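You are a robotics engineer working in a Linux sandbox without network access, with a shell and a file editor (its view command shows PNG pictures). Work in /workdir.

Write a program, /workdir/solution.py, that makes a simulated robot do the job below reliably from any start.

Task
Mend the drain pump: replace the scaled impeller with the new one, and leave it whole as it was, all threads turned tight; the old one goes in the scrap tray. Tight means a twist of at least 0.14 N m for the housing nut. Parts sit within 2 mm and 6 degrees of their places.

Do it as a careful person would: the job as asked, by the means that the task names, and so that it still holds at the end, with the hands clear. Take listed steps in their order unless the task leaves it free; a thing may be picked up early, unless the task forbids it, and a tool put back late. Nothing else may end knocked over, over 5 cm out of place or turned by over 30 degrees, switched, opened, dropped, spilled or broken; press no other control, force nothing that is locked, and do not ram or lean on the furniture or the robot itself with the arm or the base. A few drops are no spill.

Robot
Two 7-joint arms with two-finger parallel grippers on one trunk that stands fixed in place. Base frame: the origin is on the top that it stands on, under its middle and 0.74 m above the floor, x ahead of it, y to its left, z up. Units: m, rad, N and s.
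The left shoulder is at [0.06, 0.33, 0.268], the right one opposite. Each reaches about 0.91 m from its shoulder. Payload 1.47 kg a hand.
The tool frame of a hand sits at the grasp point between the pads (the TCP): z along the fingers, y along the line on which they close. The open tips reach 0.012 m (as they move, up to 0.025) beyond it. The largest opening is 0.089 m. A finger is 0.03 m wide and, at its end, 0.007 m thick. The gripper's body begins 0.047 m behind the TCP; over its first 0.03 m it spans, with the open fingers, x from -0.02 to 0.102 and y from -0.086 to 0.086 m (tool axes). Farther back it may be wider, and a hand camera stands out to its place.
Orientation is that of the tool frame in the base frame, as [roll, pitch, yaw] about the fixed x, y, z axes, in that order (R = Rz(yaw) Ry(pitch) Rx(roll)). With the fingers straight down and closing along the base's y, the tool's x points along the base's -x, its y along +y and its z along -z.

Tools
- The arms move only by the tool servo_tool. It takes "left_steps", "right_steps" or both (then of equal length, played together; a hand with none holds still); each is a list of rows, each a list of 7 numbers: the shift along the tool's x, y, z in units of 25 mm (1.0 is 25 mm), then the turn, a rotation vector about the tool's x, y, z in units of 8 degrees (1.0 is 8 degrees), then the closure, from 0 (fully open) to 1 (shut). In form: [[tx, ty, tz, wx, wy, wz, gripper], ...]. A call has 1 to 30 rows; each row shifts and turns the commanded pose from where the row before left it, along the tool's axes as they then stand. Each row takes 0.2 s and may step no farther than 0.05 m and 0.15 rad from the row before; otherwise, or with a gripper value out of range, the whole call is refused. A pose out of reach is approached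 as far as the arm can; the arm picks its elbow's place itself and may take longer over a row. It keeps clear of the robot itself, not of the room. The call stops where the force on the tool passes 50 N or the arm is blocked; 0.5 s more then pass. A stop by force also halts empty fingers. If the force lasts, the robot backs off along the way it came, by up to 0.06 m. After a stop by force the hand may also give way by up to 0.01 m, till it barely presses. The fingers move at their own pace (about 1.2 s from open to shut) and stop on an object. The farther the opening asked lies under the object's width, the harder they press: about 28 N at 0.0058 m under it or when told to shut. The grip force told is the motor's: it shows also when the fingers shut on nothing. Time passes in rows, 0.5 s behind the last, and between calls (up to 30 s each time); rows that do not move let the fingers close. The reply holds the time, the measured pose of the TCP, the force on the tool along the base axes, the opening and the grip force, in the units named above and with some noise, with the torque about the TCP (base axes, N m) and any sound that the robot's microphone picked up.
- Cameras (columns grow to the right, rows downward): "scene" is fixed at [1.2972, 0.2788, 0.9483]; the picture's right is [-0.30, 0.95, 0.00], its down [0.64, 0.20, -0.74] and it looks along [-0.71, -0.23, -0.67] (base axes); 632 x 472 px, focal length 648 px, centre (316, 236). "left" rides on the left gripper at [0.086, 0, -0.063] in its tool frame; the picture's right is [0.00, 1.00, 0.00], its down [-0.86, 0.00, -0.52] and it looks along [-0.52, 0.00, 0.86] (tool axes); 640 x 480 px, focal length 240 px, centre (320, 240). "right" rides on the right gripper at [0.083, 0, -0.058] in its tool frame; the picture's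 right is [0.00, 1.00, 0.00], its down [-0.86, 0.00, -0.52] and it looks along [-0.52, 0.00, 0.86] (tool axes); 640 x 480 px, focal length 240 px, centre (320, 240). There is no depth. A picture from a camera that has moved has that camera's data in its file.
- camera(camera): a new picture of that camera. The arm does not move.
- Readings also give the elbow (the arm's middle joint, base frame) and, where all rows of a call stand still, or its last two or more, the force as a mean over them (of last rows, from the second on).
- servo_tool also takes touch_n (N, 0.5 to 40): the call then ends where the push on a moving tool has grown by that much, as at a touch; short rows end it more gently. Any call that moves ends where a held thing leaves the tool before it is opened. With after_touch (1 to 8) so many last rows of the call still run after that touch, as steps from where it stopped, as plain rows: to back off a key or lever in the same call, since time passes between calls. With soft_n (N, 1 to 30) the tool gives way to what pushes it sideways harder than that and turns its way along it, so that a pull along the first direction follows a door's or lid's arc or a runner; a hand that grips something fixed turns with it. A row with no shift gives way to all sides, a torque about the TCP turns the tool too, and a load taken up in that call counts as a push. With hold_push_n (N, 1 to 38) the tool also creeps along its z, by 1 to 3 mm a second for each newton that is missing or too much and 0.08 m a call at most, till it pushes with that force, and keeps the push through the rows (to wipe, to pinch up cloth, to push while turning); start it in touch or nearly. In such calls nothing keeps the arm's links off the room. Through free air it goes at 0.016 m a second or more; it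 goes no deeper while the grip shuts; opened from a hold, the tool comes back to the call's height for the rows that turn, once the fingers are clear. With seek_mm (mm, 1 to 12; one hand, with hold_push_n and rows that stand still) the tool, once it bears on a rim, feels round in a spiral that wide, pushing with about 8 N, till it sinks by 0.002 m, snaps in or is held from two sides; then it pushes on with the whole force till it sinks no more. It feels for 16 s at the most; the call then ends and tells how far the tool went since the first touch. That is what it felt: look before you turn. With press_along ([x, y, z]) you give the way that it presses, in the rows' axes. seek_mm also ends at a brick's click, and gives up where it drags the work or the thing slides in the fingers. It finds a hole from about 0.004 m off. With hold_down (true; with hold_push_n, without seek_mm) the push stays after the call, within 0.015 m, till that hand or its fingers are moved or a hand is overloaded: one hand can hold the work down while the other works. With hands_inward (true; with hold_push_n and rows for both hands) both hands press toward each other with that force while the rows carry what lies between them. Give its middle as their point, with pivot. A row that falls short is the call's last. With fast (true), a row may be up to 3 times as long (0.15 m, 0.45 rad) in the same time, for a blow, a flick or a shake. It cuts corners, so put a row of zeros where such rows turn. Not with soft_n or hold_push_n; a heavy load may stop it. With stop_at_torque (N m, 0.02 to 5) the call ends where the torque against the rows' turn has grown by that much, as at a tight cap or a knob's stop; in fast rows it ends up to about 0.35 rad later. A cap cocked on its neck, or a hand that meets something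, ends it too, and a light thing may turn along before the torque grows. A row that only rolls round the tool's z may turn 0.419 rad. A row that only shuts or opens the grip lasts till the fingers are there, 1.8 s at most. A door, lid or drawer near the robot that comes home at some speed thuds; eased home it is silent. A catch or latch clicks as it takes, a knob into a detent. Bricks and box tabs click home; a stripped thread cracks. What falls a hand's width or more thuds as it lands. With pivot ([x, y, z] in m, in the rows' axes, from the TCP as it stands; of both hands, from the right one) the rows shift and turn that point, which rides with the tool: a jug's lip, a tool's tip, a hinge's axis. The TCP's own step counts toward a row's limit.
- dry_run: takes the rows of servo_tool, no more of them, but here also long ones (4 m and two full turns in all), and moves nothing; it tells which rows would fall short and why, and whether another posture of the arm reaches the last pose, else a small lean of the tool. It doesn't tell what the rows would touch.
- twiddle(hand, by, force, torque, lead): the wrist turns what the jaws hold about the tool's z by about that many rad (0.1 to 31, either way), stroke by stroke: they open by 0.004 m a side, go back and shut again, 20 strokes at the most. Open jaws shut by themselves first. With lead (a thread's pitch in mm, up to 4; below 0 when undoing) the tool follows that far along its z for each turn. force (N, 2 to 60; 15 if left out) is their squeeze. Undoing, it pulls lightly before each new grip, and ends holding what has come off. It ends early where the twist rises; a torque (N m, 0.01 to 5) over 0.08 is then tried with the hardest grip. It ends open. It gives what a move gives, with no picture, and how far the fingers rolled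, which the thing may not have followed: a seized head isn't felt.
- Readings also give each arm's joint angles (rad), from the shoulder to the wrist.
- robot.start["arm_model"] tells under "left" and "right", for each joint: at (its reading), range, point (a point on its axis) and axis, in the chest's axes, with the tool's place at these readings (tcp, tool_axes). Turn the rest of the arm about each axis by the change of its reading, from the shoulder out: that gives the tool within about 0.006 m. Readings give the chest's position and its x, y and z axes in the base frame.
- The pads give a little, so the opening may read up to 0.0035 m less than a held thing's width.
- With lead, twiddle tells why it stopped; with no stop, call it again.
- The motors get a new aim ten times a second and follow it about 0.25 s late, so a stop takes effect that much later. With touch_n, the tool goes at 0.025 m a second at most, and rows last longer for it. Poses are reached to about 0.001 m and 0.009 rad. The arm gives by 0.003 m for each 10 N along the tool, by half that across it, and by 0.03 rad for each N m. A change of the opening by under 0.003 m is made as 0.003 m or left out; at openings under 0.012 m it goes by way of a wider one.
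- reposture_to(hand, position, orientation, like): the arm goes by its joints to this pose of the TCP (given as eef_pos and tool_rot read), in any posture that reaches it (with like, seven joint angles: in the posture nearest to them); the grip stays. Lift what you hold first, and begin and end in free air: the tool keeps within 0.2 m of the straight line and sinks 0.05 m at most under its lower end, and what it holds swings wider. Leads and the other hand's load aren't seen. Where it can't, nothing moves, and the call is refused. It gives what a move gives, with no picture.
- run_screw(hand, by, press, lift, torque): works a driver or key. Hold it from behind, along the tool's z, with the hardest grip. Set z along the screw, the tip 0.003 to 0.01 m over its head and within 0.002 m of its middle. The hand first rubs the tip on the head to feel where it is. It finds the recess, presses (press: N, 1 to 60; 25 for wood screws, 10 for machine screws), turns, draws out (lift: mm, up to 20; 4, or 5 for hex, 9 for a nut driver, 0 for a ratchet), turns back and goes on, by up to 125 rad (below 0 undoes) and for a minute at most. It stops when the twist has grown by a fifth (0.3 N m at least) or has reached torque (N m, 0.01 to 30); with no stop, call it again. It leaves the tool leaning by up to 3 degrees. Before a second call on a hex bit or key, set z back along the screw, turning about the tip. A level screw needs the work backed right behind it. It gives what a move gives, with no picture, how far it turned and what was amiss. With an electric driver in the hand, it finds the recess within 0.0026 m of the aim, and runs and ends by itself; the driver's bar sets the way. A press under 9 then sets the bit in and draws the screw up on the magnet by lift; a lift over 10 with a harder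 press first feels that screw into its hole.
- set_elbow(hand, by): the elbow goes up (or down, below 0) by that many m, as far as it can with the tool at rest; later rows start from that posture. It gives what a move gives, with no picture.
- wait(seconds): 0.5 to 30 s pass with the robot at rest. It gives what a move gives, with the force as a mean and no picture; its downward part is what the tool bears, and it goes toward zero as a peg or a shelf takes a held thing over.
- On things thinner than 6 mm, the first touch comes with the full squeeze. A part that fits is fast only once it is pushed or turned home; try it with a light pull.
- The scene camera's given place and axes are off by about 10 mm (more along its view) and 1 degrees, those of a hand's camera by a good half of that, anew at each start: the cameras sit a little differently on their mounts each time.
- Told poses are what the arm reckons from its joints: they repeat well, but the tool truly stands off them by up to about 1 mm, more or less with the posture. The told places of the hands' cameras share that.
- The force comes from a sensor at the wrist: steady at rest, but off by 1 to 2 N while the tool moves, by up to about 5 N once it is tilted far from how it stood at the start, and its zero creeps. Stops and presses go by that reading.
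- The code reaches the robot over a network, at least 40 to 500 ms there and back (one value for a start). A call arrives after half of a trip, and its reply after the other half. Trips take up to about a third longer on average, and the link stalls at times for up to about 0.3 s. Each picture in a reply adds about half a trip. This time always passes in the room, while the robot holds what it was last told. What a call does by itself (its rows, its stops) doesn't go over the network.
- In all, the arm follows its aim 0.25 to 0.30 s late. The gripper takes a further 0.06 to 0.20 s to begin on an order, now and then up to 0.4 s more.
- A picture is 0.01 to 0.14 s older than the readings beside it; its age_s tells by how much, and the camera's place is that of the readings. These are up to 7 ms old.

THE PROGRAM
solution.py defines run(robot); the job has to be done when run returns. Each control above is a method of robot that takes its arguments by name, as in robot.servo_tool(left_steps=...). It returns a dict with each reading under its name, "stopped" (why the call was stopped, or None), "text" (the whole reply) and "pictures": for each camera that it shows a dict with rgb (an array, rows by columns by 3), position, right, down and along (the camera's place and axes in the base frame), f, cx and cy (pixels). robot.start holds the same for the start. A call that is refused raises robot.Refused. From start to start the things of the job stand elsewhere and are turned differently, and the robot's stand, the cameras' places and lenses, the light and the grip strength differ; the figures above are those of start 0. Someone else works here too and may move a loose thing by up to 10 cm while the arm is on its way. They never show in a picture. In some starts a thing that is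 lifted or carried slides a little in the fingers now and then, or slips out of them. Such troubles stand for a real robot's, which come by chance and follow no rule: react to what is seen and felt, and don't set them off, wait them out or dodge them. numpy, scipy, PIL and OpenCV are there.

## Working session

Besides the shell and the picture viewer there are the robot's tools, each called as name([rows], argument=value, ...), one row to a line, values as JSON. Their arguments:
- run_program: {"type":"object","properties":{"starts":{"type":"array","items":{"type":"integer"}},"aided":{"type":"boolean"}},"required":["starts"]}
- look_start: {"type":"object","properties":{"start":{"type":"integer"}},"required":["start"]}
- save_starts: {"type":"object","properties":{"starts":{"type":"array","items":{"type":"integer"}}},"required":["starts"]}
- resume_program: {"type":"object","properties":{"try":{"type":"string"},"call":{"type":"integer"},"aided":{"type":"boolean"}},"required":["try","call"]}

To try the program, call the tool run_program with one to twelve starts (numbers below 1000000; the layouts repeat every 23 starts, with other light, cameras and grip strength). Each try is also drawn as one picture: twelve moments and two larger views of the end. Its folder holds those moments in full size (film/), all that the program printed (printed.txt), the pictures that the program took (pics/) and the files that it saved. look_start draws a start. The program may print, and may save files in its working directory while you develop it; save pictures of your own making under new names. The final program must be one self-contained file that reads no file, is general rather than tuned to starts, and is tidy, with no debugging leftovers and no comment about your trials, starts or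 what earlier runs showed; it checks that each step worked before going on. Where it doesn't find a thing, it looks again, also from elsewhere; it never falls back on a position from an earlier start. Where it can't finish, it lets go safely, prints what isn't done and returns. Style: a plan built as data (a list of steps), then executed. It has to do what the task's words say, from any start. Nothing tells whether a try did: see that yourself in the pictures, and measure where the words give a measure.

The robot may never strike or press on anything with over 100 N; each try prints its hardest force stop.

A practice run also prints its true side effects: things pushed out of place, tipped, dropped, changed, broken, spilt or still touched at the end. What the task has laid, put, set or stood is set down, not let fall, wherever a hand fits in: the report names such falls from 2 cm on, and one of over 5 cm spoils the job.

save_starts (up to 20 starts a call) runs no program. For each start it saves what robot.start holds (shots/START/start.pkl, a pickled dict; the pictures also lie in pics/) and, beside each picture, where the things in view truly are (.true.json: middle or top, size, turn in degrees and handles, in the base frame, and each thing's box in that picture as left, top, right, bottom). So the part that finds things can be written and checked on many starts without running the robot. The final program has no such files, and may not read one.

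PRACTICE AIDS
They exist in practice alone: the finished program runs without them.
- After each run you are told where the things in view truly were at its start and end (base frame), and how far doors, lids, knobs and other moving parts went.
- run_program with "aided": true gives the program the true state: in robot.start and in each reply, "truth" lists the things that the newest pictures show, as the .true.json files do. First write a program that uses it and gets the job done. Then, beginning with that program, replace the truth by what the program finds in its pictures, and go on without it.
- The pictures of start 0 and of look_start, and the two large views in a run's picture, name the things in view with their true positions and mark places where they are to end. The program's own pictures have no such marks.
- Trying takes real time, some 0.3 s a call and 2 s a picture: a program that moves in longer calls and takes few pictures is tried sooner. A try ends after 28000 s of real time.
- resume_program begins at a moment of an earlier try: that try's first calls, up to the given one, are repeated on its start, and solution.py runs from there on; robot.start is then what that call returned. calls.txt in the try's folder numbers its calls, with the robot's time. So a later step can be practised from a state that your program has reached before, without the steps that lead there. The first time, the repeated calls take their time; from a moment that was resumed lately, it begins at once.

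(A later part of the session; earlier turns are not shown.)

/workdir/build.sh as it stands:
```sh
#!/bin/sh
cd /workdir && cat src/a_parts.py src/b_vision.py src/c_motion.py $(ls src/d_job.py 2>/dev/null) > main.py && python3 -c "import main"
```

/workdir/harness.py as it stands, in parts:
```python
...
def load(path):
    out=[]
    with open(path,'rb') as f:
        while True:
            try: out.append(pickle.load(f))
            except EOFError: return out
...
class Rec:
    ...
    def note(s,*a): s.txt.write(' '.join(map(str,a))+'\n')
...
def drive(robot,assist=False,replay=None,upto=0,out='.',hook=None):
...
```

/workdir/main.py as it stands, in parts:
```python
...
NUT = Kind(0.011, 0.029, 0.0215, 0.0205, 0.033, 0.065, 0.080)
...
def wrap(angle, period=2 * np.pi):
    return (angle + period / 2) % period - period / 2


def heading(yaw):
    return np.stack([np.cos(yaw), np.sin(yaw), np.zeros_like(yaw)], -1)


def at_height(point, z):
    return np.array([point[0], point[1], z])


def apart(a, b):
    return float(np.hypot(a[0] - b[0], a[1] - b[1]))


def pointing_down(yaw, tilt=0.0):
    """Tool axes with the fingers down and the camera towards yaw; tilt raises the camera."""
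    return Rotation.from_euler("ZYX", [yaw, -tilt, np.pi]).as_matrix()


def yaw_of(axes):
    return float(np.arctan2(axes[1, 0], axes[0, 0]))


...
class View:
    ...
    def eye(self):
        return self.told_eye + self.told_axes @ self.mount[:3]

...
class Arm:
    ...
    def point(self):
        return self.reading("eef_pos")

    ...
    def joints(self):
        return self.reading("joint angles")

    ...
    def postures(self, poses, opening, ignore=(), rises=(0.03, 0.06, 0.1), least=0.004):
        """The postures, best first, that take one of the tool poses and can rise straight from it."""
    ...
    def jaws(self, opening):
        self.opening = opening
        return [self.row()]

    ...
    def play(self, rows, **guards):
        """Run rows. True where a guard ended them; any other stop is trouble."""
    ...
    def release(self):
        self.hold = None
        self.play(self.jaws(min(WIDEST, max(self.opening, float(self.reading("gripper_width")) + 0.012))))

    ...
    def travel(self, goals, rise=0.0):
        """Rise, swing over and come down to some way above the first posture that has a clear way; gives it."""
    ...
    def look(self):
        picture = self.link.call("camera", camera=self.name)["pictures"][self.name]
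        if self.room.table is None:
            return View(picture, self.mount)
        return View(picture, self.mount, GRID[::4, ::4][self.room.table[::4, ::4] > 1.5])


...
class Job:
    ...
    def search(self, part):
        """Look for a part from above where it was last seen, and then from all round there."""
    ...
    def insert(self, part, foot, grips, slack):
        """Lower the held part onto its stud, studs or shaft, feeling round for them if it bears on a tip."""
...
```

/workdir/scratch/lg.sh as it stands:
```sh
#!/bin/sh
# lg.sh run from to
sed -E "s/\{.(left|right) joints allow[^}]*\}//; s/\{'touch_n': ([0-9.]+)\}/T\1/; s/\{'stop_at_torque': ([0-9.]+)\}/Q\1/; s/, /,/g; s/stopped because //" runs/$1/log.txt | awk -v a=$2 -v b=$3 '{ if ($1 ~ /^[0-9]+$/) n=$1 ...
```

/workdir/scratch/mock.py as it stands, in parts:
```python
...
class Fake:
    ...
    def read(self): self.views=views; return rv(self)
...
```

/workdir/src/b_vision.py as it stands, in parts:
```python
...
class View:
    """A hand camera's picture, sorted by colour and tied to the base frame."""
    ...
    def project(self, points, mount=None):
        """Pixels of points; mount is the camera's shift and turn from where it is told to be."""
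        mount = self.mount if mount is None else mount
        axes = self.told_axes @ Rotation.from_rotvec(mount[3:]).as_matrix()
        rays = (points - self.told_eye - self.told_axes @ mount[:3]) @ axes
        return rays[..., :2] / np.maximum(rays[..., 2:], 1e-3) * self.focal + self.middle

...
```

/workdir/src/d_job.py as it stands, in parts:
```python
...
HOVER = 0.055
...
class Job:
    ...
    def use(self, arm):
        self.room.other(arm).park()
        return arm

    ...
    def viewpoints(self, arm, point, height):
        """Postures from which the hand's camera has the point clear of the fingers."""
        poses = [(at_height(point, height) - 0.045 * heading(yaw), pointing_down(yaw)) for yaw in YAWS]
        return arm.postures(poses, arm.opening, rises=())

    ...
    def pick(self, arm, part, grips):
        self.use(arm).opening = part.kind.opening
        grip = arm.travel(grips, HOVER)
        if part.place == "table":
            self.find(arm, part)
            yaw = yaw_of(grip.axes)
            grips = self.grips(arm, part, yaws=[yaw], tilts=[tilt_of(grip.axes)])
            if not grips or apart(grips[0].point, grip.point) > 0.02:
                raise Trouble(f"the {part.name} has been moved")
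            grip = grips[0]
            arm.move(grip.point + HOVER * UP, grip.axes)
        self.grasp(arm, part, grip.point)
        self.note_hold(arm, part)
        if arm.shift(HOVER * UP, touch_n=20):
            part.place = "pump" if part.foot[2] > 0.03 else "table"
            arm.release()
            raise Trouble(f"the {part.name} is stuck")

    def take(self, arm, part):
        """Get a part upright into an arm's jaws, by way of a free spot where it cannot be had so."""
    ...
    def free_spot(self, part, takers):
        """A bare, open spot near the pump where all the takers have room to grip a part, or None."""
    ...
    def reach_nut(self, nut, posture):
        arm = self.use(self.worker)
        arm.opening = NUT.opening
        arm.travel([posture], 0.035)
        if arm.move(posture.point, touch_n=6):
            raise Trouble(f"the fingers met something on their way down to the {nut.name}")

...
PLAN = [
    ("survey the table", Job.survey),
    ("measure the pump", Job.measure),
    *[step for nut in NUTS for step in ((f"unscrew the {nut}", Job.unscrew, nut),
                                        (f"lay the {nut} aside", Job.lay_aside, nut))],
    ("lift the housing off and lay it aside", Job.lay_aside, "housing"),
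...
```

View /workdir/start0/pics/000_scene.png

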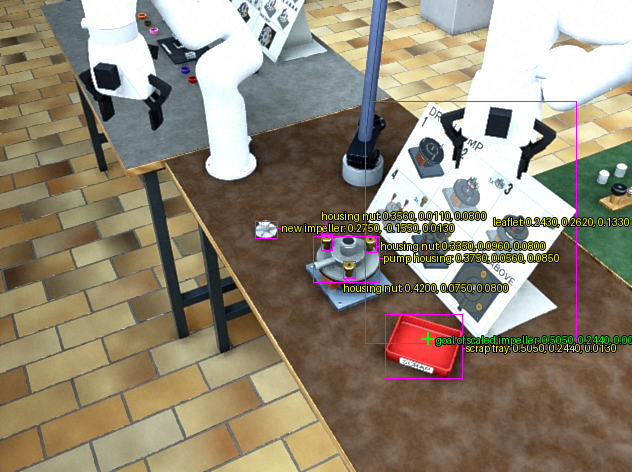

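```bash
cd /workdir; python3 -c "
from PIL import Image
a=Image.open('runs/022_start22/pics/195_right.png'); b=Image.open('runs/022_start22/film/11_692s.png'); print(a.size,b.size)
m=Image.new('RGB',(1280+b.size[0],960)); m.paste(a.resize((1280,960),Image.LANCZOS),(0,0)); m.paste(b,(1280,0)); m.save('scratch/c.png')"; grep -n "camera" runs/022_start22/calls.txt | tail; python3 - <<'E'
import sys; sys.path.insert(0,'/workdir')
import harness
L=harness.load('runs/022_start22/log.pkl')
for k,x in enumerate(L[1:],1):
    t,kw,o=x
    if isinstance(o,dict) and t=='camera' and k>150:
        print(k,[(a['name'],a.get('centre'),a.get('tilt'),a.get('yaw')) for a in o['truth'] if 'nut' in a['name']])
print([a for a in L[0]['truth']])
E
```

```text
(640, 480) (640, 400)
38:38 70.0 s camera
45:45 86.0 s camera
47:47 89.1 s camera
49:49 93.3 s camera
51:51 96.9 s camera
157:157 409.6 s camera
177:177 457.3 s camera
187:187 479.9 s camera
199:199 511.6 s camera
212:212 555.6 s camera
157 [('housing nut', [0.395, -0.088, 0.015], 0, -167.0), ('housing nut', [0.414, -0.011, 0.01], 79, -108.0), ('housing nut', [0.459, -0.056, 0.015], 0, -145.0)]
177 [('housing nut', [0.395, -0.088, 0.015], 0, -167.0), ('housing nut', [0.414, -0.011, 0.01], 79, -108.0), ('housing nut', [0.459, -0.056, 0.015], 0, -145.0)]
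187 [('housing nut', [0.395, -0.088, 0.015], 0, -167.0), ('housing nut', [0.414, -0.011, 0.01], 79, -108.0), ('housing nut', [0.459, -0.056, 0.015], 0, -145.0)]
199 [('housing nut', [0.395, -0.088, 0.015], 0, -167.0), ('housing nut', [0.414, -0.011, 0.01], 79, -108.0), ('housing nut', [0.459, -0.056, 0.015], 0, -145.0)]
212 [('housing nut', [0.395, -0.088, 0.015], 0, -167.0), ('housing nut', [0.414, -0.011, 0.01], 79, -108.0), ('housing nut', [0.459, -0.056, 0.015], 0, -145.0)]
[{'name': 'new impeller', 'centre': [0.185, -0.042, 0.013], 'size': [0.048, 0.048, 0.026], 'yaw': 107.0, 'tilt': 0, 'foot_top_z': [0.0, 0.026]}, {'name': 'pump housing', 'centre': [0.375, 0.056, 0.085], 'size': [0.126, 0.138, 0.05], 'yaw': 45.0, 'tilt': 0, 'foot_top_z': [0.06, 0.11]}, {'name': 'housing nut', 'centre': [0.335, 0.096, 0.08], 'size': [0.022, 0.022, 0.029], 'yaw': 45.0, 'tilt': 0, 'foot_top_z': [0.065, 0.094]}, {'name': 'housing nut', 'centre': [0.356, 0.011, 0.08], 'size': [0.022, 0.022, 0.029], 'yaw': 45.0, 'tilt': 0, 'foot_top_z': [0.065, 0.094]}, {'name': 'housing nut', 'centre': [0.42, 0.075, 0.08], 'size': [0.022, 0.022, 0.029], 'yaw': 45.0, 'tilt': 0, 'foot_top_z': [0.065, 0.094]}, {'name': 'scrap tray', 'top': [0.632, 0.304, 0.004], 'size': [0.11, 0.09], 'yaw': 35.0}, {'name': 'leaflet', 'centre': [0.204, 0.223, 0.133], 'size': [0.42, 0.193, 0.265], 'yaw': 47.0, 'tilt': 0, 'foot_top_z': [0.0, 0.265]}, {'name': 'scrap tray', 'centre': [0.632, 0.304, 0.013], 'size': [0.12, 0.1, 0.025], 'yaw': 35.0, 'tilt': 0, 'foot_top_z': [0.0, 0.025]}]
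```

View /workdir/scratch/c.png

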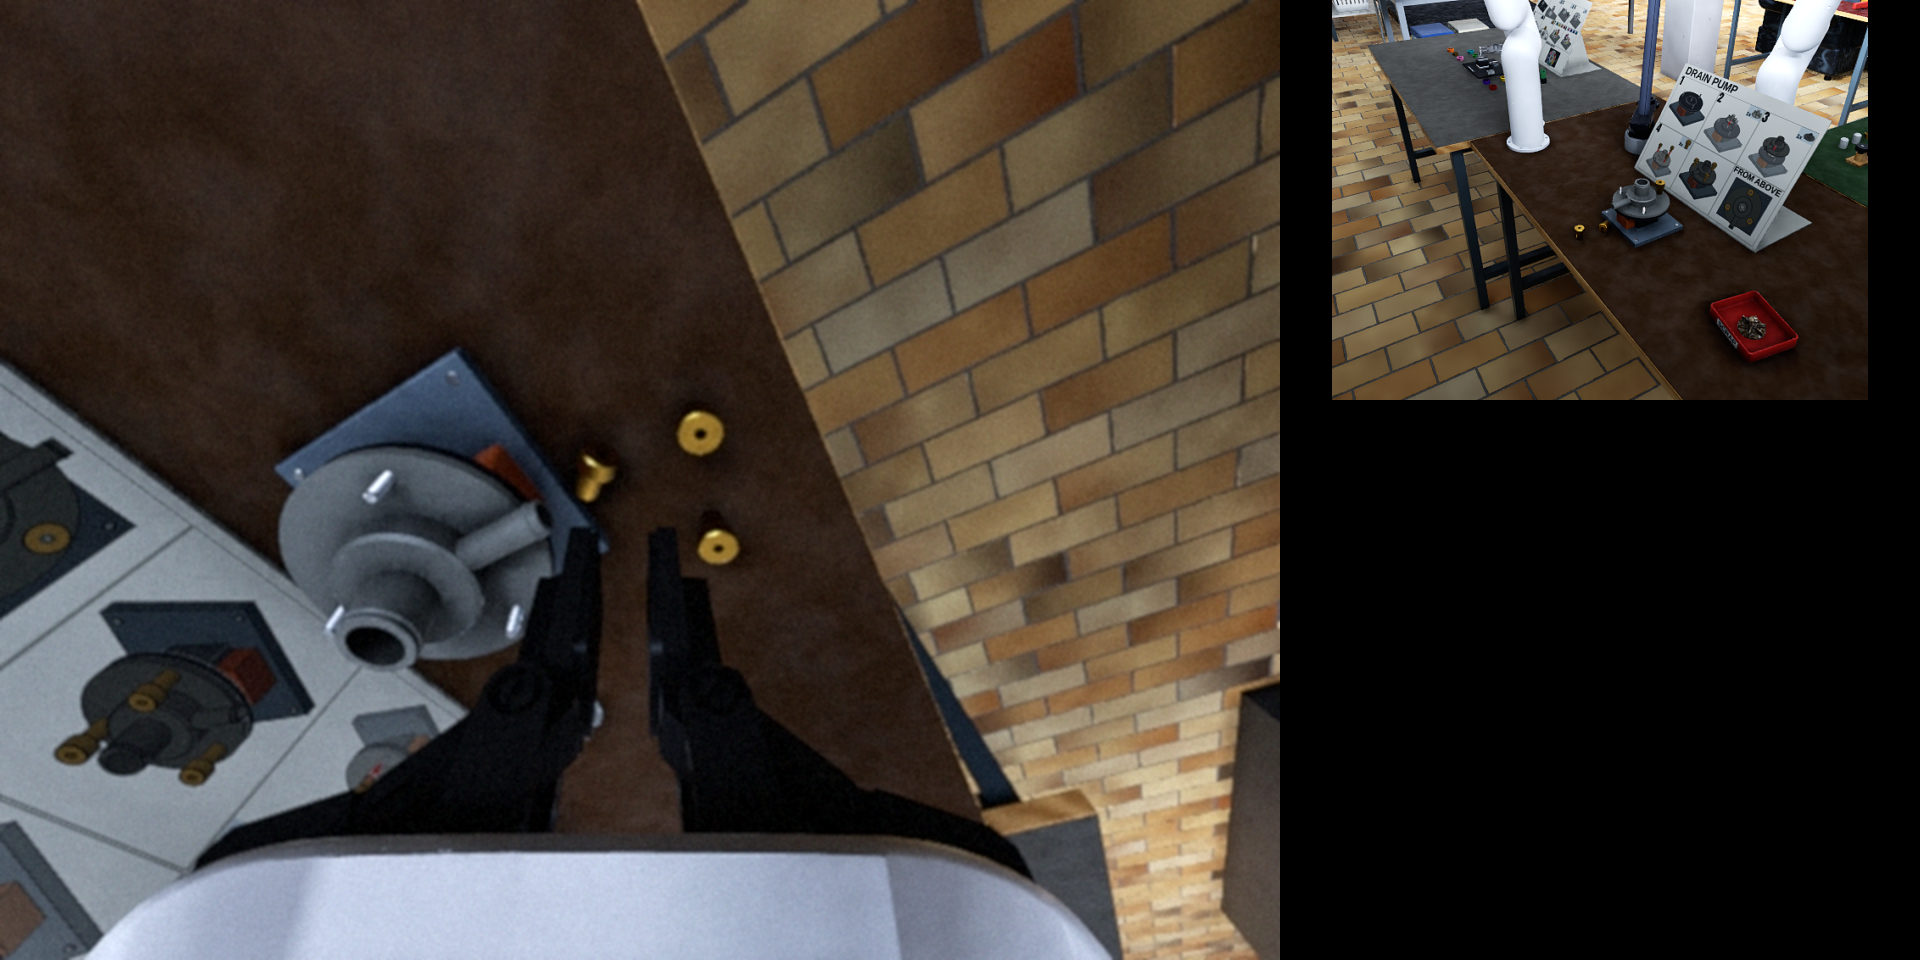

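```bash
cd /workdir; grep -h "LOC" runs/02[0-2]*/log.txt | awk '{print}' | python3 -c "
import sys,re
for l in sys.stdin:
    m=re.search(r'off \[([^]]*)\]',l)
    if m:
        v=[float(x) for x in m[1].split(',')]
        if max(map(abs,v))>5: print(l.strip())
"; for r in runs/02[0-2]*; do python3 - $r <<'E'
import sys,re
out=[]
for l in open(sys.argv[1]+'/log.txt'):
    m=re.search(r'HELD \[([^]]*)\] tilt (\d+)',l)
    if m:
        v=[float(x) for x in m[1].split(',')]
        if max(map(abs,v))>2.5: out.append((l.split()[0],v,m[2]))
print(sys.argv[1],out[:12])
E
done; cat scratch/locv.py; cat scratch/data.py
```

```text
LOC new impeller table 0.015 err ([0.8, -0.8, 0.0], 0.0) off [-7.0, 1.0, 0.0] tilt 0
LOC housing lost 0.13 err ([-0.9, 0.6, 0.0], 0.1) off [5.9, -17.0, 0.0] tilt 0
LOC new impeller table 0.015 err ([-0.2, -0.6, 0.0], 0.0) off [-7.0, 2.0, 0.0] tilt 0
LOC third nut lost 0.13 err ([120.3, 31.4, -0.5], '') off [-49.3, -47.6, 0.5] tilt 0 MISS
LOC new impeller table 0.015 err ([0.4, 1.4, 0.0], 0.0) off [-7.0, -2.0, 0.0] tilt 0
LOC new impeller table 0.015 err ([-0.6, -0.4, 0.0], 1.0) off [-7.0, -3.0, 0.0] tilt 0
runs/020_start0 []
runs/020_start16 [('144', [-2.6, -0.9, 0.0], '3'), ('184', [64.2, -10.7, 248.4], '180')]
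runs/020_start3 []
runs/020_start8 []
runs/022_start1 []
runs/022_start10 []
runs/022_start13 [('259', [0.5, 0.2, 12.2], '0'), ('260', [17.7, 1.9, 124.4], '0'), ('279', [-3.6, -0.0, -0.9], '20'), ('281', [-4.0, -0.4, -1.2], '20'), ('282', [-4.2, -0.2, -0.6], '20')]
runs/022_start15 [('238', [0.1, 0.9, 2.8], '0'), ('240', [0.5, -0.1, 2.6], '0'), ('251', [0.0, -0.1, 54.7], '0')]
runs/022_start16 [('181', [5.2, -0.1, -1.1], '20'), ('183', [4.5, -0.7, -0.7], '20'), ('184', [4.8, -0.5, -1.0], '19'), ('194', [-1.7, 0.5, 4.6], '0'), ('195', [-1.6, 0.5, 4.5], '0'), ('339', [-1.0, -0.0, -3.0], '0')]
runs/022_start22 [('153', [-49.2, 47.6, 54.5], '0')]
runs/022_start3 [('315', [-0.2, 0.2, 3.5], '3'), ('316', [1.4, -0.0, 2.8], '6'), ('317', [1.5, 0.4, 2.7], '9'), ('319', [1.0, -0.1, 2.9], '10'), ('320', [1.4, -0.3, 2.6], '8'), ('618', [0.7, -0.5, 54.7], '0')]
runs/022_start4 []
"""rectified crops of the pictures behind Job.locate calls: locv.py out name reach height half run..."""
import sys; sys.path.insert(0,'/workdir')
import harness, numpy as np, main as M, cv2
def cases(runs,name,reach=None,place=None):
    for run in runs:
        locs=[l for l in harness.load(f'runs/{run}/locs.pkl') if name in l['name'] and (reach is None or l['reach']==reach) and (place is None or l['place']==place)]
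        if not locs: continue
        L=harness.load(f'runs/{run}/log.pkl')
        for l in locs:
            k=l['k']
            while L[k][0]!='camera': k-=1
            l['pic']=list(L[k][2]['pictures'].values())[0]; l['run']=run
            yield l
if __name__=='__main__':
    out,name,reach,h,half=sys.argv[1],sys.argv[2],float(sys.argv[3]),float(sys.argv[4]),float(sys.argv[5]); T=[]
    for l in cases(sys.argv[6:],name,reach):
        v=M.View(l['pic'],l['mount']); c=(l['true'] or l['found'])[0]
        im=v.sample(v.rgb,M.patch(c+h*M.UP,half,half/150))[:300,:300]; T.append(np.clip(im*min(3,200/np.percentile(im,98)),0,255).astype(np.uint8))
    T=T[:16]; T+=[T[0]*0]*(-len(T)%4)
    cv2.imwrite(out,np.vstack([np.hstack(T[i:i+4]) for i in range(0,len(T),4)])[:,:,::-1])
import sys,glob,pickle,os; sys.path.insert(0,'/workdir')
from devlib import *
def rundir(s): return [d for d in glob.glob(f'/workdir/runs/01[678]_start{s}')][0]
def survey(s):
    d=rundir(s); out=[]
    for f in sorted(glob.glob(d+'/left?.pkl')+glob.glob(d+'/right?.pkl')):
        o=pickle.load(open(f,'rb')); o['name']=os.path.basename(f)[:-4]; o['hand']=o['name'][:-1]; out.append(o)
    return out
def truth(s):
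    T={}
    for o in survey(s)+[pickle.load(open(rundir(s)+'/start.pkl','rb'))]:
        for t in o['truth']:
            if 'centre' in t or 'top' in t:
                e=(tuple(t.get('centre') or t['top']),t['yaw'])
                if e not in T.setdefault(t['name'],[]): T[t['name']].append(e)
    return T
if __name__=='__main__':
    for s in range(23):
        T=truth(s); st=pickle.load(open(rundir(s)+'/start.pkl','rb'))
        print(s,'L',st['left_eef_pos'],'R',st['right_eef_pos'],'leaf',T.get('leaflet'))Traceback (most recent call last):
  File "<stdin>", line 3, in <module>
FileNotFoundError: [Errno 2] No such file or directory: 'runs/021_start16/log.txt'
```

```bash
cd /workdir; sh scratch/lg.sh 022_start3 310 326 280; echo; sh scratch/lg.sh 022_start16 190 215 280; echo;  sh scratch/lg.sh 022_start15 236 243 280
```

```text
310 camera left
  LOC scaled impeller table 0.015 err ([0.0,-0.3,0.0],'') off [1.2,0.3,0.0] tilt 0 
311 t645 l servo 2r dz0.0 roll0.00 g0.66  p [0.2054,-0.1198,0.0951] q [1.24,0.2,0.02,2.21,-0.0,0.73,-0.05] F [0.2,0.5,0.2] Tz 0.02 w 0.03 0.1   
312 t648 l servo 3r dz55.0 roll-0.00 g0.66 T6 p [0.2047,-0.1193,0.04] q [1.23,0.32,0.03,2.24,-0.02,0.58,-0.04] F [0.2,0.4,0.4] Tz 0.01 w 0.03 0.0   
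313 t649 l servo 1r dz0.0 roll0.00 g1.00  p [0.2047,-0.1192,0.04] q [1.23,0.32,0.03,2.24,-0.02,0.58,-0.04] F [0.0,0.5,0.6] Tz 0.02 w 0.0147 28.1   
314 t652 l servo 3r dz-55.0 roll-0.00 g1.00 T20 p [0.2052,-0.119,0.095] q [1.22,0.2,0.04,2.21,-0.01,0.73,-0.04] F [0.2,0.5,-0.1] Tz 0.01 w 0.0147 27.9   HELD [-1.2,-0.0,-0.0] tilt 0
315 t655 l repos like[0.27,-0.13,0.03,2.44,-0.01,0.88,-0.04]  p [0.4255,0.22,0.1394] q [0.31,-0.12,-0.01,2.44,-0.01,0.88,-0.04] F [0.3,0.3,0.0] Tz 0.0 w 0.0147 27.9   HELD [-0.2,0.2,3.5] tilt 3
316 t657 l repos like[-0.68,-0.45,0.01,2.67,-0.01,1.03,-0.05]  p [0.2841,0.5088,0.1557] q [-0.65,-0.45,-0.01,2.67,-0.02,1.04,-0.04] F [0.0,0.3,0.1] Tz 0.01 w 0.0147 27.7   HELD [1.4,-0.0,2.8] tilt 6
317 t659 l repos like[-1.62,-0.77,-0.0,2.9,-0.01,1.19,-0.05]  p [0.0476,0.5268,0.1433] q [-1.59,-0.77,-0.04,2.9,-0.03,1.19,-0.02] F [0.1,0.1,0.4] Tz 0.02 w 0.0147 27.6   HELD [1.5,0.4,2.7] tilt 9
318 camera left
319 t660 l repos like[-1.62,-0.65,0.0,2.98,-0.01,0.99,-0.04]  p [0.0481,0.5284,0.0984] q [-1.58,-0.65,-0.05,2.98,-0.04,0.99,-0.02] F [0.1,0.2,0.3] Tz 0.01 w 0.0147 27.7   HELD [1.0,-0.1,2.9] tilt 10
320 t664 l servo 24r dz57.7 roll-0.00 g1.00 T3.5 p [0.0483,0.5279,0.0502] q [-1.58,-0.46,-0.06,3.04,-0.05,0.74,-0.01] F [0.0,0.3,0.1] Tz 0.01 w 0.0147 27.8 !row 16: the force on the tool changed by as much as was asked  HELD [1.4,-0.3,2.6] tilt 8
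321 t665 l servo 1r dz0.0 roll0.00 g0.70  p [0.0483,0.5279,0.0501] q [-1.58,-0.46,-0.06,3.04,-0.05,0.74,-0.01] F [0.0,0.3,0.2] Tz 0.0 w 0.0269 0.2   
322 t666 l servo 3r dz-54.2 roll0.00 g0.70  p [0.0485,0.5279,0.1051] q [-1.57,-0.68,-0.06,2.97,-0.05,1.02,-0.01] F [0.2,0.2,0.0] Tz 0.0 w 0.0269 0.0   
## set the new impeller on the shaft
323 t669 l repos like[-0.54,-0.41,-0.04,2.75,-0.03,0.92,-0.02]  p [0.2923,0.484,0.1211] q [-0.53,-0.4,-0.04,2.74,-0.04,0.92,-0.01] F [-0.1,0.3,0.4] Tz 0.02 w 0.0269 0.1   
324 t672 l repos like[0.49,-0.14,-0.02,2.53,-0.02,0.81,-0.03]  p [0.3854,0.1678,0.118] q [0.46,-0.14,0.0,2.53,-0.02,0.81,-0.03] F [0.1,0.2,0.2] Tz 0.01 w 0.0269 0.0   
325 t674 l repos like[1.52,0.13,0.0,2.31,-0.0,0.71,-0.04]  p [0.0834,-0.1159,0.0947] q [1.46,0.13,0.06,2.31,-0.01,0.71,-0.04] F [0.1,0.2,0.3] Tz 0.01 w 0.0269 0.0   
326 camera left
  LOC new impeller table 0.015 err ([0.0,0.6,0.0],-1.0) off [-1.0,2.0,0.0] tilt 0 

190 t498 l servo 2r dz0.0 roll-0.00 g0.66  p [0.2751,-0.3632,0.0973] q [1.26,0.93,0.03,1.08,-0.08,0.96,0.26] F [0.1,0.0,-0.2] Tz 0.0 w 0.0299 0.1   
191 t502 l servo 3r dz54.2 roll-0.00 g0.66 T6 p [0.2745,-0.3635,0.0423] q [1.26,1.0,0.03,1.1,-0.08,0.87,0.26] F [0.2,0.2,-0.1] Tz -0.01 w 0.0299 0.1   
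192 t504 l servo 1r dz0.0 roll0.00 g1.00  p [0.2746,-0.3635,0.0424] q [1.26,1.0,0.03,1.1,-0.08,0.87,0.26] F [0.1,0.4,0.0] Tz 0.0 w 0.0148 28.0   
193 t507 l servo 3r dz-54.2 roll-0.00 g1.00 T20 p [0.2743,-0.3645,0.0977] q [1.26,0.93,0.04,1.07,-0.08,0.97,0.26] F [0.2,0.2,-0.2] Tz 0.0 w 0.0148 27.7   HELD [-0.7,-0.8,2.2] tilt 0
194 t511 l repos like[1.07,0.36,-0.02,1.99,0.25,0.76,-1.49]  p [0.3031,-0.1487,0.0972] q [1.01,0.36,0.04,1.99,0.23,0.76,-1.47] F [0.2,-0.1,-0.3] Tz 0.0 w 0.0148 28.1   HELD [-1.7,0.5,4.6] tilt 0
195 t515 l servo 24r dz57.7 roll0.00 g1.00 T3.5 p [0.3032,-0.1496,0.0471] q [1.0,0.46,0.06,2.01,0.24,0.65,-1.5] F [0.0,0.1,0.3] Tz 0.01 w 0.0148 27.9 !row 18: the force on the tool changed by as much as was asked  HELD [-1.6,0.5,4.5] tilt 0
196 t517 l servo 1r dz0.0 roll0.00 g0.70  p [0.3031,-0.1496,0.047] q [1.0,0.46,0.06,2.01,0.24,0.65,-1.5] F [-0.1,0.2,-0.2] Tz 0.01 w 0.0267 0.0   
197 t519 l servo 3r dz-54.2 roll0.00 g0.70  p [0.3029,-0.1491,0.1018] q [0.99,0.35,0.06,1.99,0.22,0.77,-1.46] F [0.0,0.1,-0.3] Tz 0.0 w 0.0267 0.0   
198 t523 l repos like[1.11,0.39,0.0,1.93,0.0,0.82,0.96]  p [0.2996,-0.1527,0.0953] q [1.12,0.39,-0.01,1.93,0.0,0.82,0.96] F [-0.1,0.1,-0.2] Tz 0.0 w 0.0267 0.0   
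199 camera left
  LOC new impeller table 0.015 err ([0.8,0.7,0.0],-1.0) off [0.2,0.9,0.0] tilt 0 
200 t525 l servo 2r dz-0.0 roll-0.00 g0.66  p [0.3005,-0.1512,0.095] q [1.12,0.39,-0.01,1.93,0.0,0.82,0.96] F [0.1,0.2,0.0] Tz 0.0 w 0.0299 0.1   
201 t528 l servo 3r dz55.0 roll-0.00 g0.66 T6 p [0.3006,-0.1518,0.04] q [1.11,0.49,-0.0,1.96,0.0,0.7,0.96] F [0.2,0.2,-0.1] Tz 0.0 w 0.0299 0.1   
202 t530 l servo 1r dz0.0 roll0.00 g1.00  p [0.3007,-0.1518,0.0402] q [1.11,0.49,-0.0,1.96,0.0,0.7,0.96] F [0.1,0.2,0.0] Tz 0.01 w 0.0148 27.8   
203 t533 l servo 3r dz-55.0 roll-0.00 g1.00 T20 p [0.3009,-0.1515,0.0954] q [1.11,0.39,0.0,1.93,-0.0,0.82,0.96] F [-0.1,0.2,-0.2] Tz 0.0 w 0.0148 27.6   HELD [-1.0,-0.3,0.2] tilt 0
  OFFSET [ 0.3 -2.   0. ]
204 t535 l servo 3r dz-45.0 roll0.00 g1.00  p [0.3008,-0.1516,0.1405] q [1.1,0.32,0.0,1.89,-0.0,0.93,0.96] F [0.1,0.3,-0.3] Tz 0.0 w 0.0148 28.1   HELD [-0.9,-0.4,0.3] tilt 0
205 t537 l repos like[1.34,0.18,0.0,2.1,-0.0,0.86,0.25]  p [0.1704,-0.1471,0.1369] q [1.29,0.18,0.05,2.1,-0.01,0.87,0.26] F [0.1,0.2,-0.3] Tz 0.0 w 0.0148 27.8   HELD [-1.0,-0.1,-0.3] tilt 0
206 t540 l servo 26r dz40.2 roll0.00 g1.00 T3.5 p [0.1706,-0.1474,0.1145] q [1.29,0.22,0.06,2.12,-0.02,0.81,0.26] F [0.1,0.4,0.2] Tz 0.01 w 0.0148 28.0 !row 11: the force on the tool changed by as much as was asked  HELD [-1.3,-0.1,0.3] tilt 0
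  SEEK ["left joints allow a turn about the tool's z of: [3.491,-2.967]",'the left tool went since the first touch: [-0.0006,0.0012,-0.0143]','stopped in row 2 (left hand): it sank and bears again,or is held from two sides; the commanded pose is now the measured one']
207 t543 l servo 2r dz0.0 roll0.00 g1.00 {'hold_push_n': 8,'seek_mm': 4} p [0.1705,-0.1469,0.0998] q [1.28,0.24,0.06,2.14,-0.02,0.77,0.27] F [-0.2,0.3,0.5] Tz 0.0 w 0.0148 28.6 !row 2: it sank and bears again,or is held from two sides {'the left tool went since the first touch': 
208 t545 l servo 1r dz0.0 roll0.00 g0.70  p [0.1705,-0.147,0.0998] q [1.28,0.24,0.06,2.14,-0.02,0.77,0.27] F [-0.1,0.2,0.0] Tz 0.01 w 0.0267 0.0   
209 t546 l servo 3r dz-55.0 roll0.00 g0.70  p [0.1706,-0.147,0.1544] q [1.27,0.15,0.07,2.08,-0.01,0.91,0.26] F [0.0,0.2,-0.1] Tz 0.0 w 0.0267 0.0   
## set the housing on the studs
210 t548 l repos like[1.02,-0.05,0.0,2.47,0.0,0.72,0.24]  p [0.2684,-0.0079,0.1112] q [1.08,-0.06,-0.06,2.47,-0.0,0.72,0.24] F [0.0,0.1,-0.1] Tz -0.01 w 0.0267 0.1   
211 camera left
  LOC housing table 0.015 err ([0.7,0.5,0.0],-1.0) off [-0.4,1.3,0.0] tilt 0 
212 t550 l servo 2r dz-0.0 roll-0.00 g0.41  p [0.268,-0.0067,0.1111] q [1.08,-0.06,-0.06,2.48,-0.0,0.72,0.24] F [-0.1,0.1,-0.1] Tz 0.01 w 0.0516 0.1   
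213 t554 l servo 3r dz55.0 roll0.00 g0.41 T6 p [0.2685,-0.0064,0.0561] q [1.07,0.08,-0.06,2.52,0.01,0.55,0.22] F [0.0,0.2,0.1] Tz 0.01 w 0.0516 0.2   
214 t556 l servo 1r dz0.0 roll0.00 g1.00  p [0.2685,-0.0064,0.0563] q [1.07,0.08,-0.06,2.52,0.01,0.55,0.22] F [0.0,0.1,0.1] Tz 0.0 w 0.0319 27.6   
215 t559 l servo 3r dz-55.0 roll-0.00 g1.00 T20 p [0.2682,-0.0062,0.1114] q [1.06,-0.06,-0.05,2.48,-0.0,0.72,0.24] F [0.0,0.1,-1.4] Tz 0.0 w 0.0319 28.4   HELD [-0.5,-1.0,1.1] tilt 1
  OFFSET [-1.8  0.9  0. ]

236 t534 l servo 3r dz55.0 roll0.00 g0.41 T6 p [0.1304,-0.1544,0.1158] q [1.39,0.21,0.04,2.12,-0.01,0.81,0.39] F [-0.1,-0.1,0.0] Tz -0.01 w 0.0524 0.1   
237 t535 l servo 1r dz0.0 roll0.00 g1.00  p [0.1304,-0.1546,0.1161] q [1.39,0.21,0.04,2.12,-0.01,0.81,0.39] F [0.1,0.0,-0.1] Tz 0.01 w 0.032 26.4   
238 t538 l servo 3r dz-55.0 roll0.00 g1.00 T20 p [0.1307,-0.1541,0.1709] q [1.38,0.13,0.05,2.06,-0.01,0.96,0.38] F [-0.1,-0.2,-0.7] Tz -0.02 w 0.032 26.9   HELD [0.1,0.9,2.8] tilt 0
239 t540 l servo 2r dz-29.0 roll-0.00 g1.00  p [0.1304,-0.1548,0.2001] q [1.37,0.09,0.06,2.01,-0.01,1.04,0.38] F [0.0,0.0,-1.0] Tz -0.02 w 0.032 26.8   HELD [-0.4,0.3,2.0] tilt 0
240 t542 l repos like[1.09,-0.14,-0.0,2.28,0.0,1.0,0.04]  p [0.2516,-0.0412,0.1997] q [1.06,-0.14,0.03,2.28,0.0,1.0,0.04] F [-0.3,0.0,-1.1] Tz -0.01 w 0.032 26.9   HELD [0.5,-0.1,2.6] tilt 0
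241 t544 l servo 4r dz88.9 roll-0.00 g1.00  p [0.2525,-0.0403,0.1111] q [1.04,0.01,0.05,2.4,0.0,0.73,0.04] F [-0.2,-0.2,-1.0] Tz -0.01 w 0.032 27.3   HELD [0.0,0.7,2.0] tilt 0
242 t549 l servo 24r dz58.6 roll0.00 g1.00 T3.5 p [0.2525,-0.0406,0.0586] q [1.04,0.13,0.05,2.44,-0.01,0.57,0.05] F [-0.5,0.2,0.6] Tz -0.03 w 0.032 26.6 !row 20: the force on the tool changed by as much as was asked  HELD [-0.3,0.4,2.5] tilt 0
243 t550 l servo 1r dz0.0 roll0.00 g0.50  p [0.2525,-0.0405,0.0585] q [1.04,0.13,0.05,2.44,-0.01,0.57,0.05] F [-0.2,0.2,0.2] Tz -0.01 w 0.0445 0.0   
```

```bash
cd /workdir; cat > scratch/pics.py <<'E'
"""calibrated pictures of a run: pics(run) -> list of dict(k,n,view,truth,hand)"""
import sys; sys.path.insert(0,'/workdir')
import harness, numpy as np, main as M, re
def mounts(run):
    out={}; hand=None
    for l in open(f'/workdir/runs/{run}/log.txt'):
        if ' camera ' in l: hand=l.split()[-1]
        m=re.search(r'CAL \(array\(\[([^]]*)\]\), array\(\[([^]]*)\]\), np.float64\(([^)]*)\)',l)
        if m: out[hand]=np.array([float(x) for x in m[1].split(',')]); out['pump']=np.array([float(x) for x in m[2].split(',')]),float(m[3])
    return out
def pics(run):
    L=harness.load(f'/workdir/runs/{run}/log.pkl'); mo=mounts(run); n=0; out=[]
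    for k,(t,kw,o) in enumerate(L[1:],1):
        if isinstance(o,str): continue
        n+=1
        if t=='camera' and kw['camera'] in mo:
            out.append(dict(k=k,n=n,hand=kw['camera'],pic=o['pictures'][kw['camera']],mount=mo[kw['camera']],truth=o.get('truth'),pump=mo['pump']))
    return out
def view(p): return M.View(p['pic'],p['mount'])
E
python3 - <<'E'
import sys; sys.path.insert(0,'/workdir/scratch')
from pics import *
import cv2
T=[]
for run in ['022_start22','022_start10','022_start16']:
  for p in pics(run):
    v=view(p); c,yaw=p['pump']
    px=v.project(c+0.03*M.UP)
    if v.eye[2]<0.3 and 60<px[0]<580 and 60<px[1]<330 and M.apart(v.eye,c)>0.14:
        x,y=px.astype(int); im=np.pad(v.rgb,((120,120),(120,120),(0,0)))[y:y+240,x:x+240]
        T.append(cv2.resize(np.clip(im*1.5,0,255).astype(np.uint8),(480,480),interpolation=cv2.INTER_CUBIC)); print(run,p['n'],v.eye.round(3))
T=T[:12]; T+=[T[0]*0]*(-len(T)%4)
cv2.imwrite('scratch/c.png',np.vstack([np.hstack(T[i:i+4]) for i in range(0,len(T),4)])[:,:,::-1])
E
```

```text
022_start22 157 [ 0.548 -0.001  0.241]
```

View /workdir/scratch/c.png

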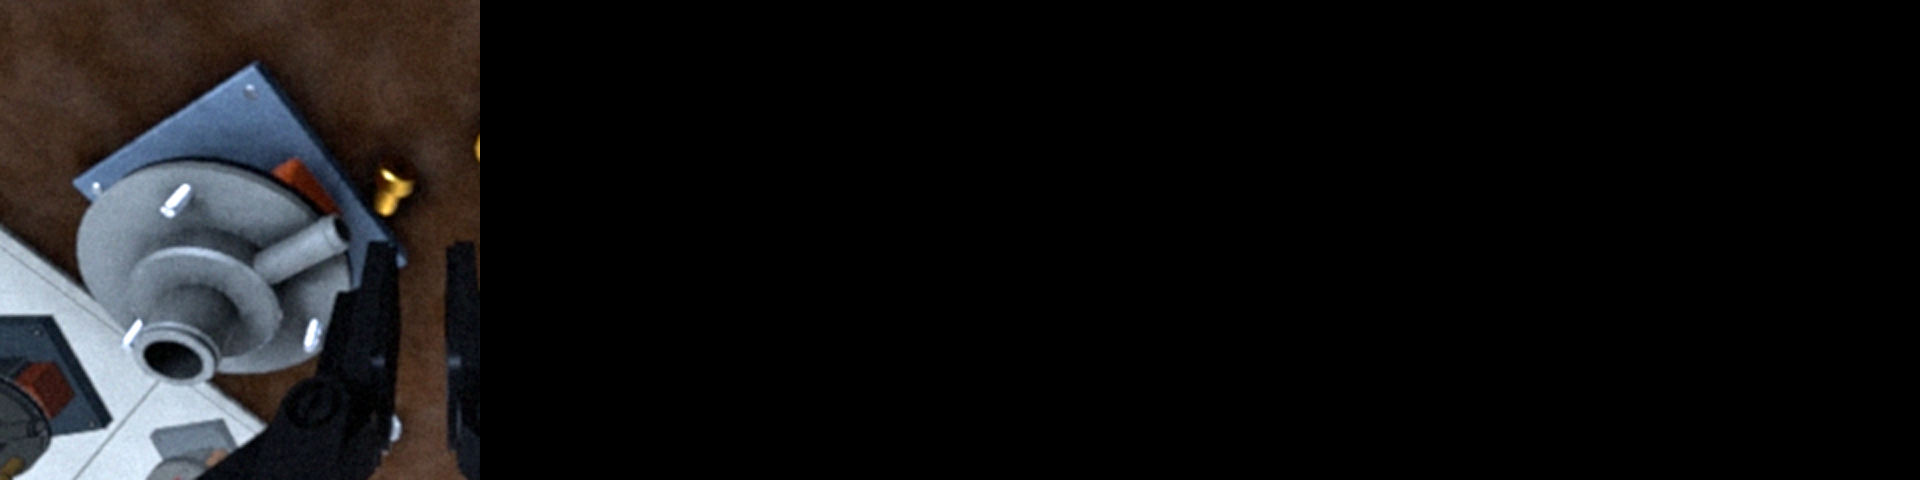

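```bash
cd /workdir; python3 - <<'E'
import re
s=open('src/d_job.py').read()
s=s.replace("""        self.use(arm).opening = part.kind.opening
        grip = arm.travel(grips, HOVER)""","""        self.use(arm).play(arm.jaws(part.kind.opening))
        grip = arm.travel(grips, HOVER)""")
s=s.replace("""        arm = self.use(self.worker)
        arm.opening = NUT.opening
        arm.travel([posture], 0.035)
""","""        arm = self.use(self.worker)
        arm.travel([posture], 0.035)
        arm.play(arm.jaws(NUT.opening))
""")
open('src/d_job.py','w').write(s)
E
./build.sh
cat > probes.py <<'E'
import numpy as np
def drops(M,r):
    rng=np.random.default_rng()
    def sideviews(job):
        arm=job.worker; c=job.room.pump.foot
        for az in job.room.pump.yaw+np.radians([0,45,90,180,270]):
            poses=[(M.at_height(c,z)+d*M.heading(az),M.pointing_down(az+s)) for s in (1.0,-1.0) for z,d in((0.07,0.16),(0.09,0.17))]
            P=arm.postures(poses,arm.opening,rises=(0.05,))
            try:
                if P: job.use(arm).travel(P); r.note('SIDE'); arm.look()
            except M.Trouble as e: r.note(e)
    def truth(job,part):
        known=[p.foot for p in job.parts.values() if p is not part and p.kind is M.NUT]
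        key={'housing':'pump housing'}.get(part.name,'housing nut' if 'nut' in part.name else part.name)
        c=[t for t in r.truth if t['name']==key and 'centre' in t and (key!='housing nut' or all(M.apart(t['centre'],k)>0.008 for k in known))]
        return c[0] if c else None
    def around(job,point,heights,tag):
        arm=job.worker; yaws=[]
        for h in heights:
            P=job.viewpoints(arm,point,h) or job.viewpoints(arm,point,h+0.04) or job.viewpoints(arm,point,h+0.08)
            P.sort(key=lambda p:-min([1.8]+[abs(M.wrap(M.yaw_of(p.axes)-y)) for y in yaws]))
            try:
                if P: yaws.append(M.yaw_of(arm.travel(P).axes)); r.note(tag); arm.look(); yield
            except M.Trouble as e: r.note(e)
    def drop(job,part,where):
        arm=job.worker
        job.take(arm,part)
        if where=='table': foot=job.free_spot(part,[arm])+0.03*M.UP; tilts=[0.9] if part.kind is not M.HOUSING else [0.3]
        else:
            lo,hi={'edge':(0.05,0.085),'top':(0.0,0.05)}[where]
            foot=job.room.pump.foot+rng.uniform(lo,hi)*M.heading(rng.uniform(0,7))+0.125*M.UP; tilts=[0.0]
        if where=='table': foot[2]=0.09
        job.room.parts=[p for p in job.room.parts]
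        poses=[(foot+0.045*M.UP,M.pointing_down(y,t)) for y in M.YAWS for t in tilts]
        arm.travel([p for p in arm.postures(poses,arm.opening,[job.room.pump],rises=()) if p.joints[5]>0.3] or arm.postures([(foot+0.045*M.UP,M.pointing_down(y)) for y in M.YAWS],arm.opening,[job.room.pump],rises=()),0.0 if where=='table' else 0.005)
        arm.release(); part.place='lost'; point=M.at_height(arm.point,0); r.note('DROP',part.name,where,point)
        arm.play(arm.jaws(M.WIDEST)); t=None
        for _ in around(job,point,(0.2,0.2,0.2),'FAR '+part.name): t=truth(job,part) or t
        M.print(' ',part.name,where,point.round(3),t and (t['centre'],t['tilt'],t['yaw']))
        if t:
            part.foot=np.array(t['centre']); part.place='table'; part.foot[2]=max(0,part.foot[2]-part.height/2)
            for _ in around(job,M.at_height(part.foot,0),(0.12+part.foot[2],)*3,'NEAR '+part.name): pass
    J=M.Job; ch=lambda *a: str(rng.choice(a))
    def D(where): return lambda job,part: drop(job,part,where)
    M.ATTEMPTS=2
    M.PLAN[2:]=[('side',sideviews)]+[s for n,w in zip(M.NUTS,('table','edge',ch('table','top'))) for s in (('un',J.unscrew,n),('drop '+n,D(w),n))]+[
        ('drop housing',D(ch('edge','top')),'housing'),('drop new',D(ch('table','edge','table')),'new impeller'),('drop old',D(ch('table','edge')),'scaled impeller')]
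    att=J.attempt
    J.attempt=lambda self,*a: att(self,*a) or True
E
cat > solution.py <<'E'
import os; os.environ['OMP_NUM_THREADS']='1'
import sys; sys.path.insert(0,'/workdir')
import harness, probes
def run(robot): harness.drive(robot,assist=True,hook=probes.drops)
E
python3 -c "import probes"
```

```text
(no output)
```

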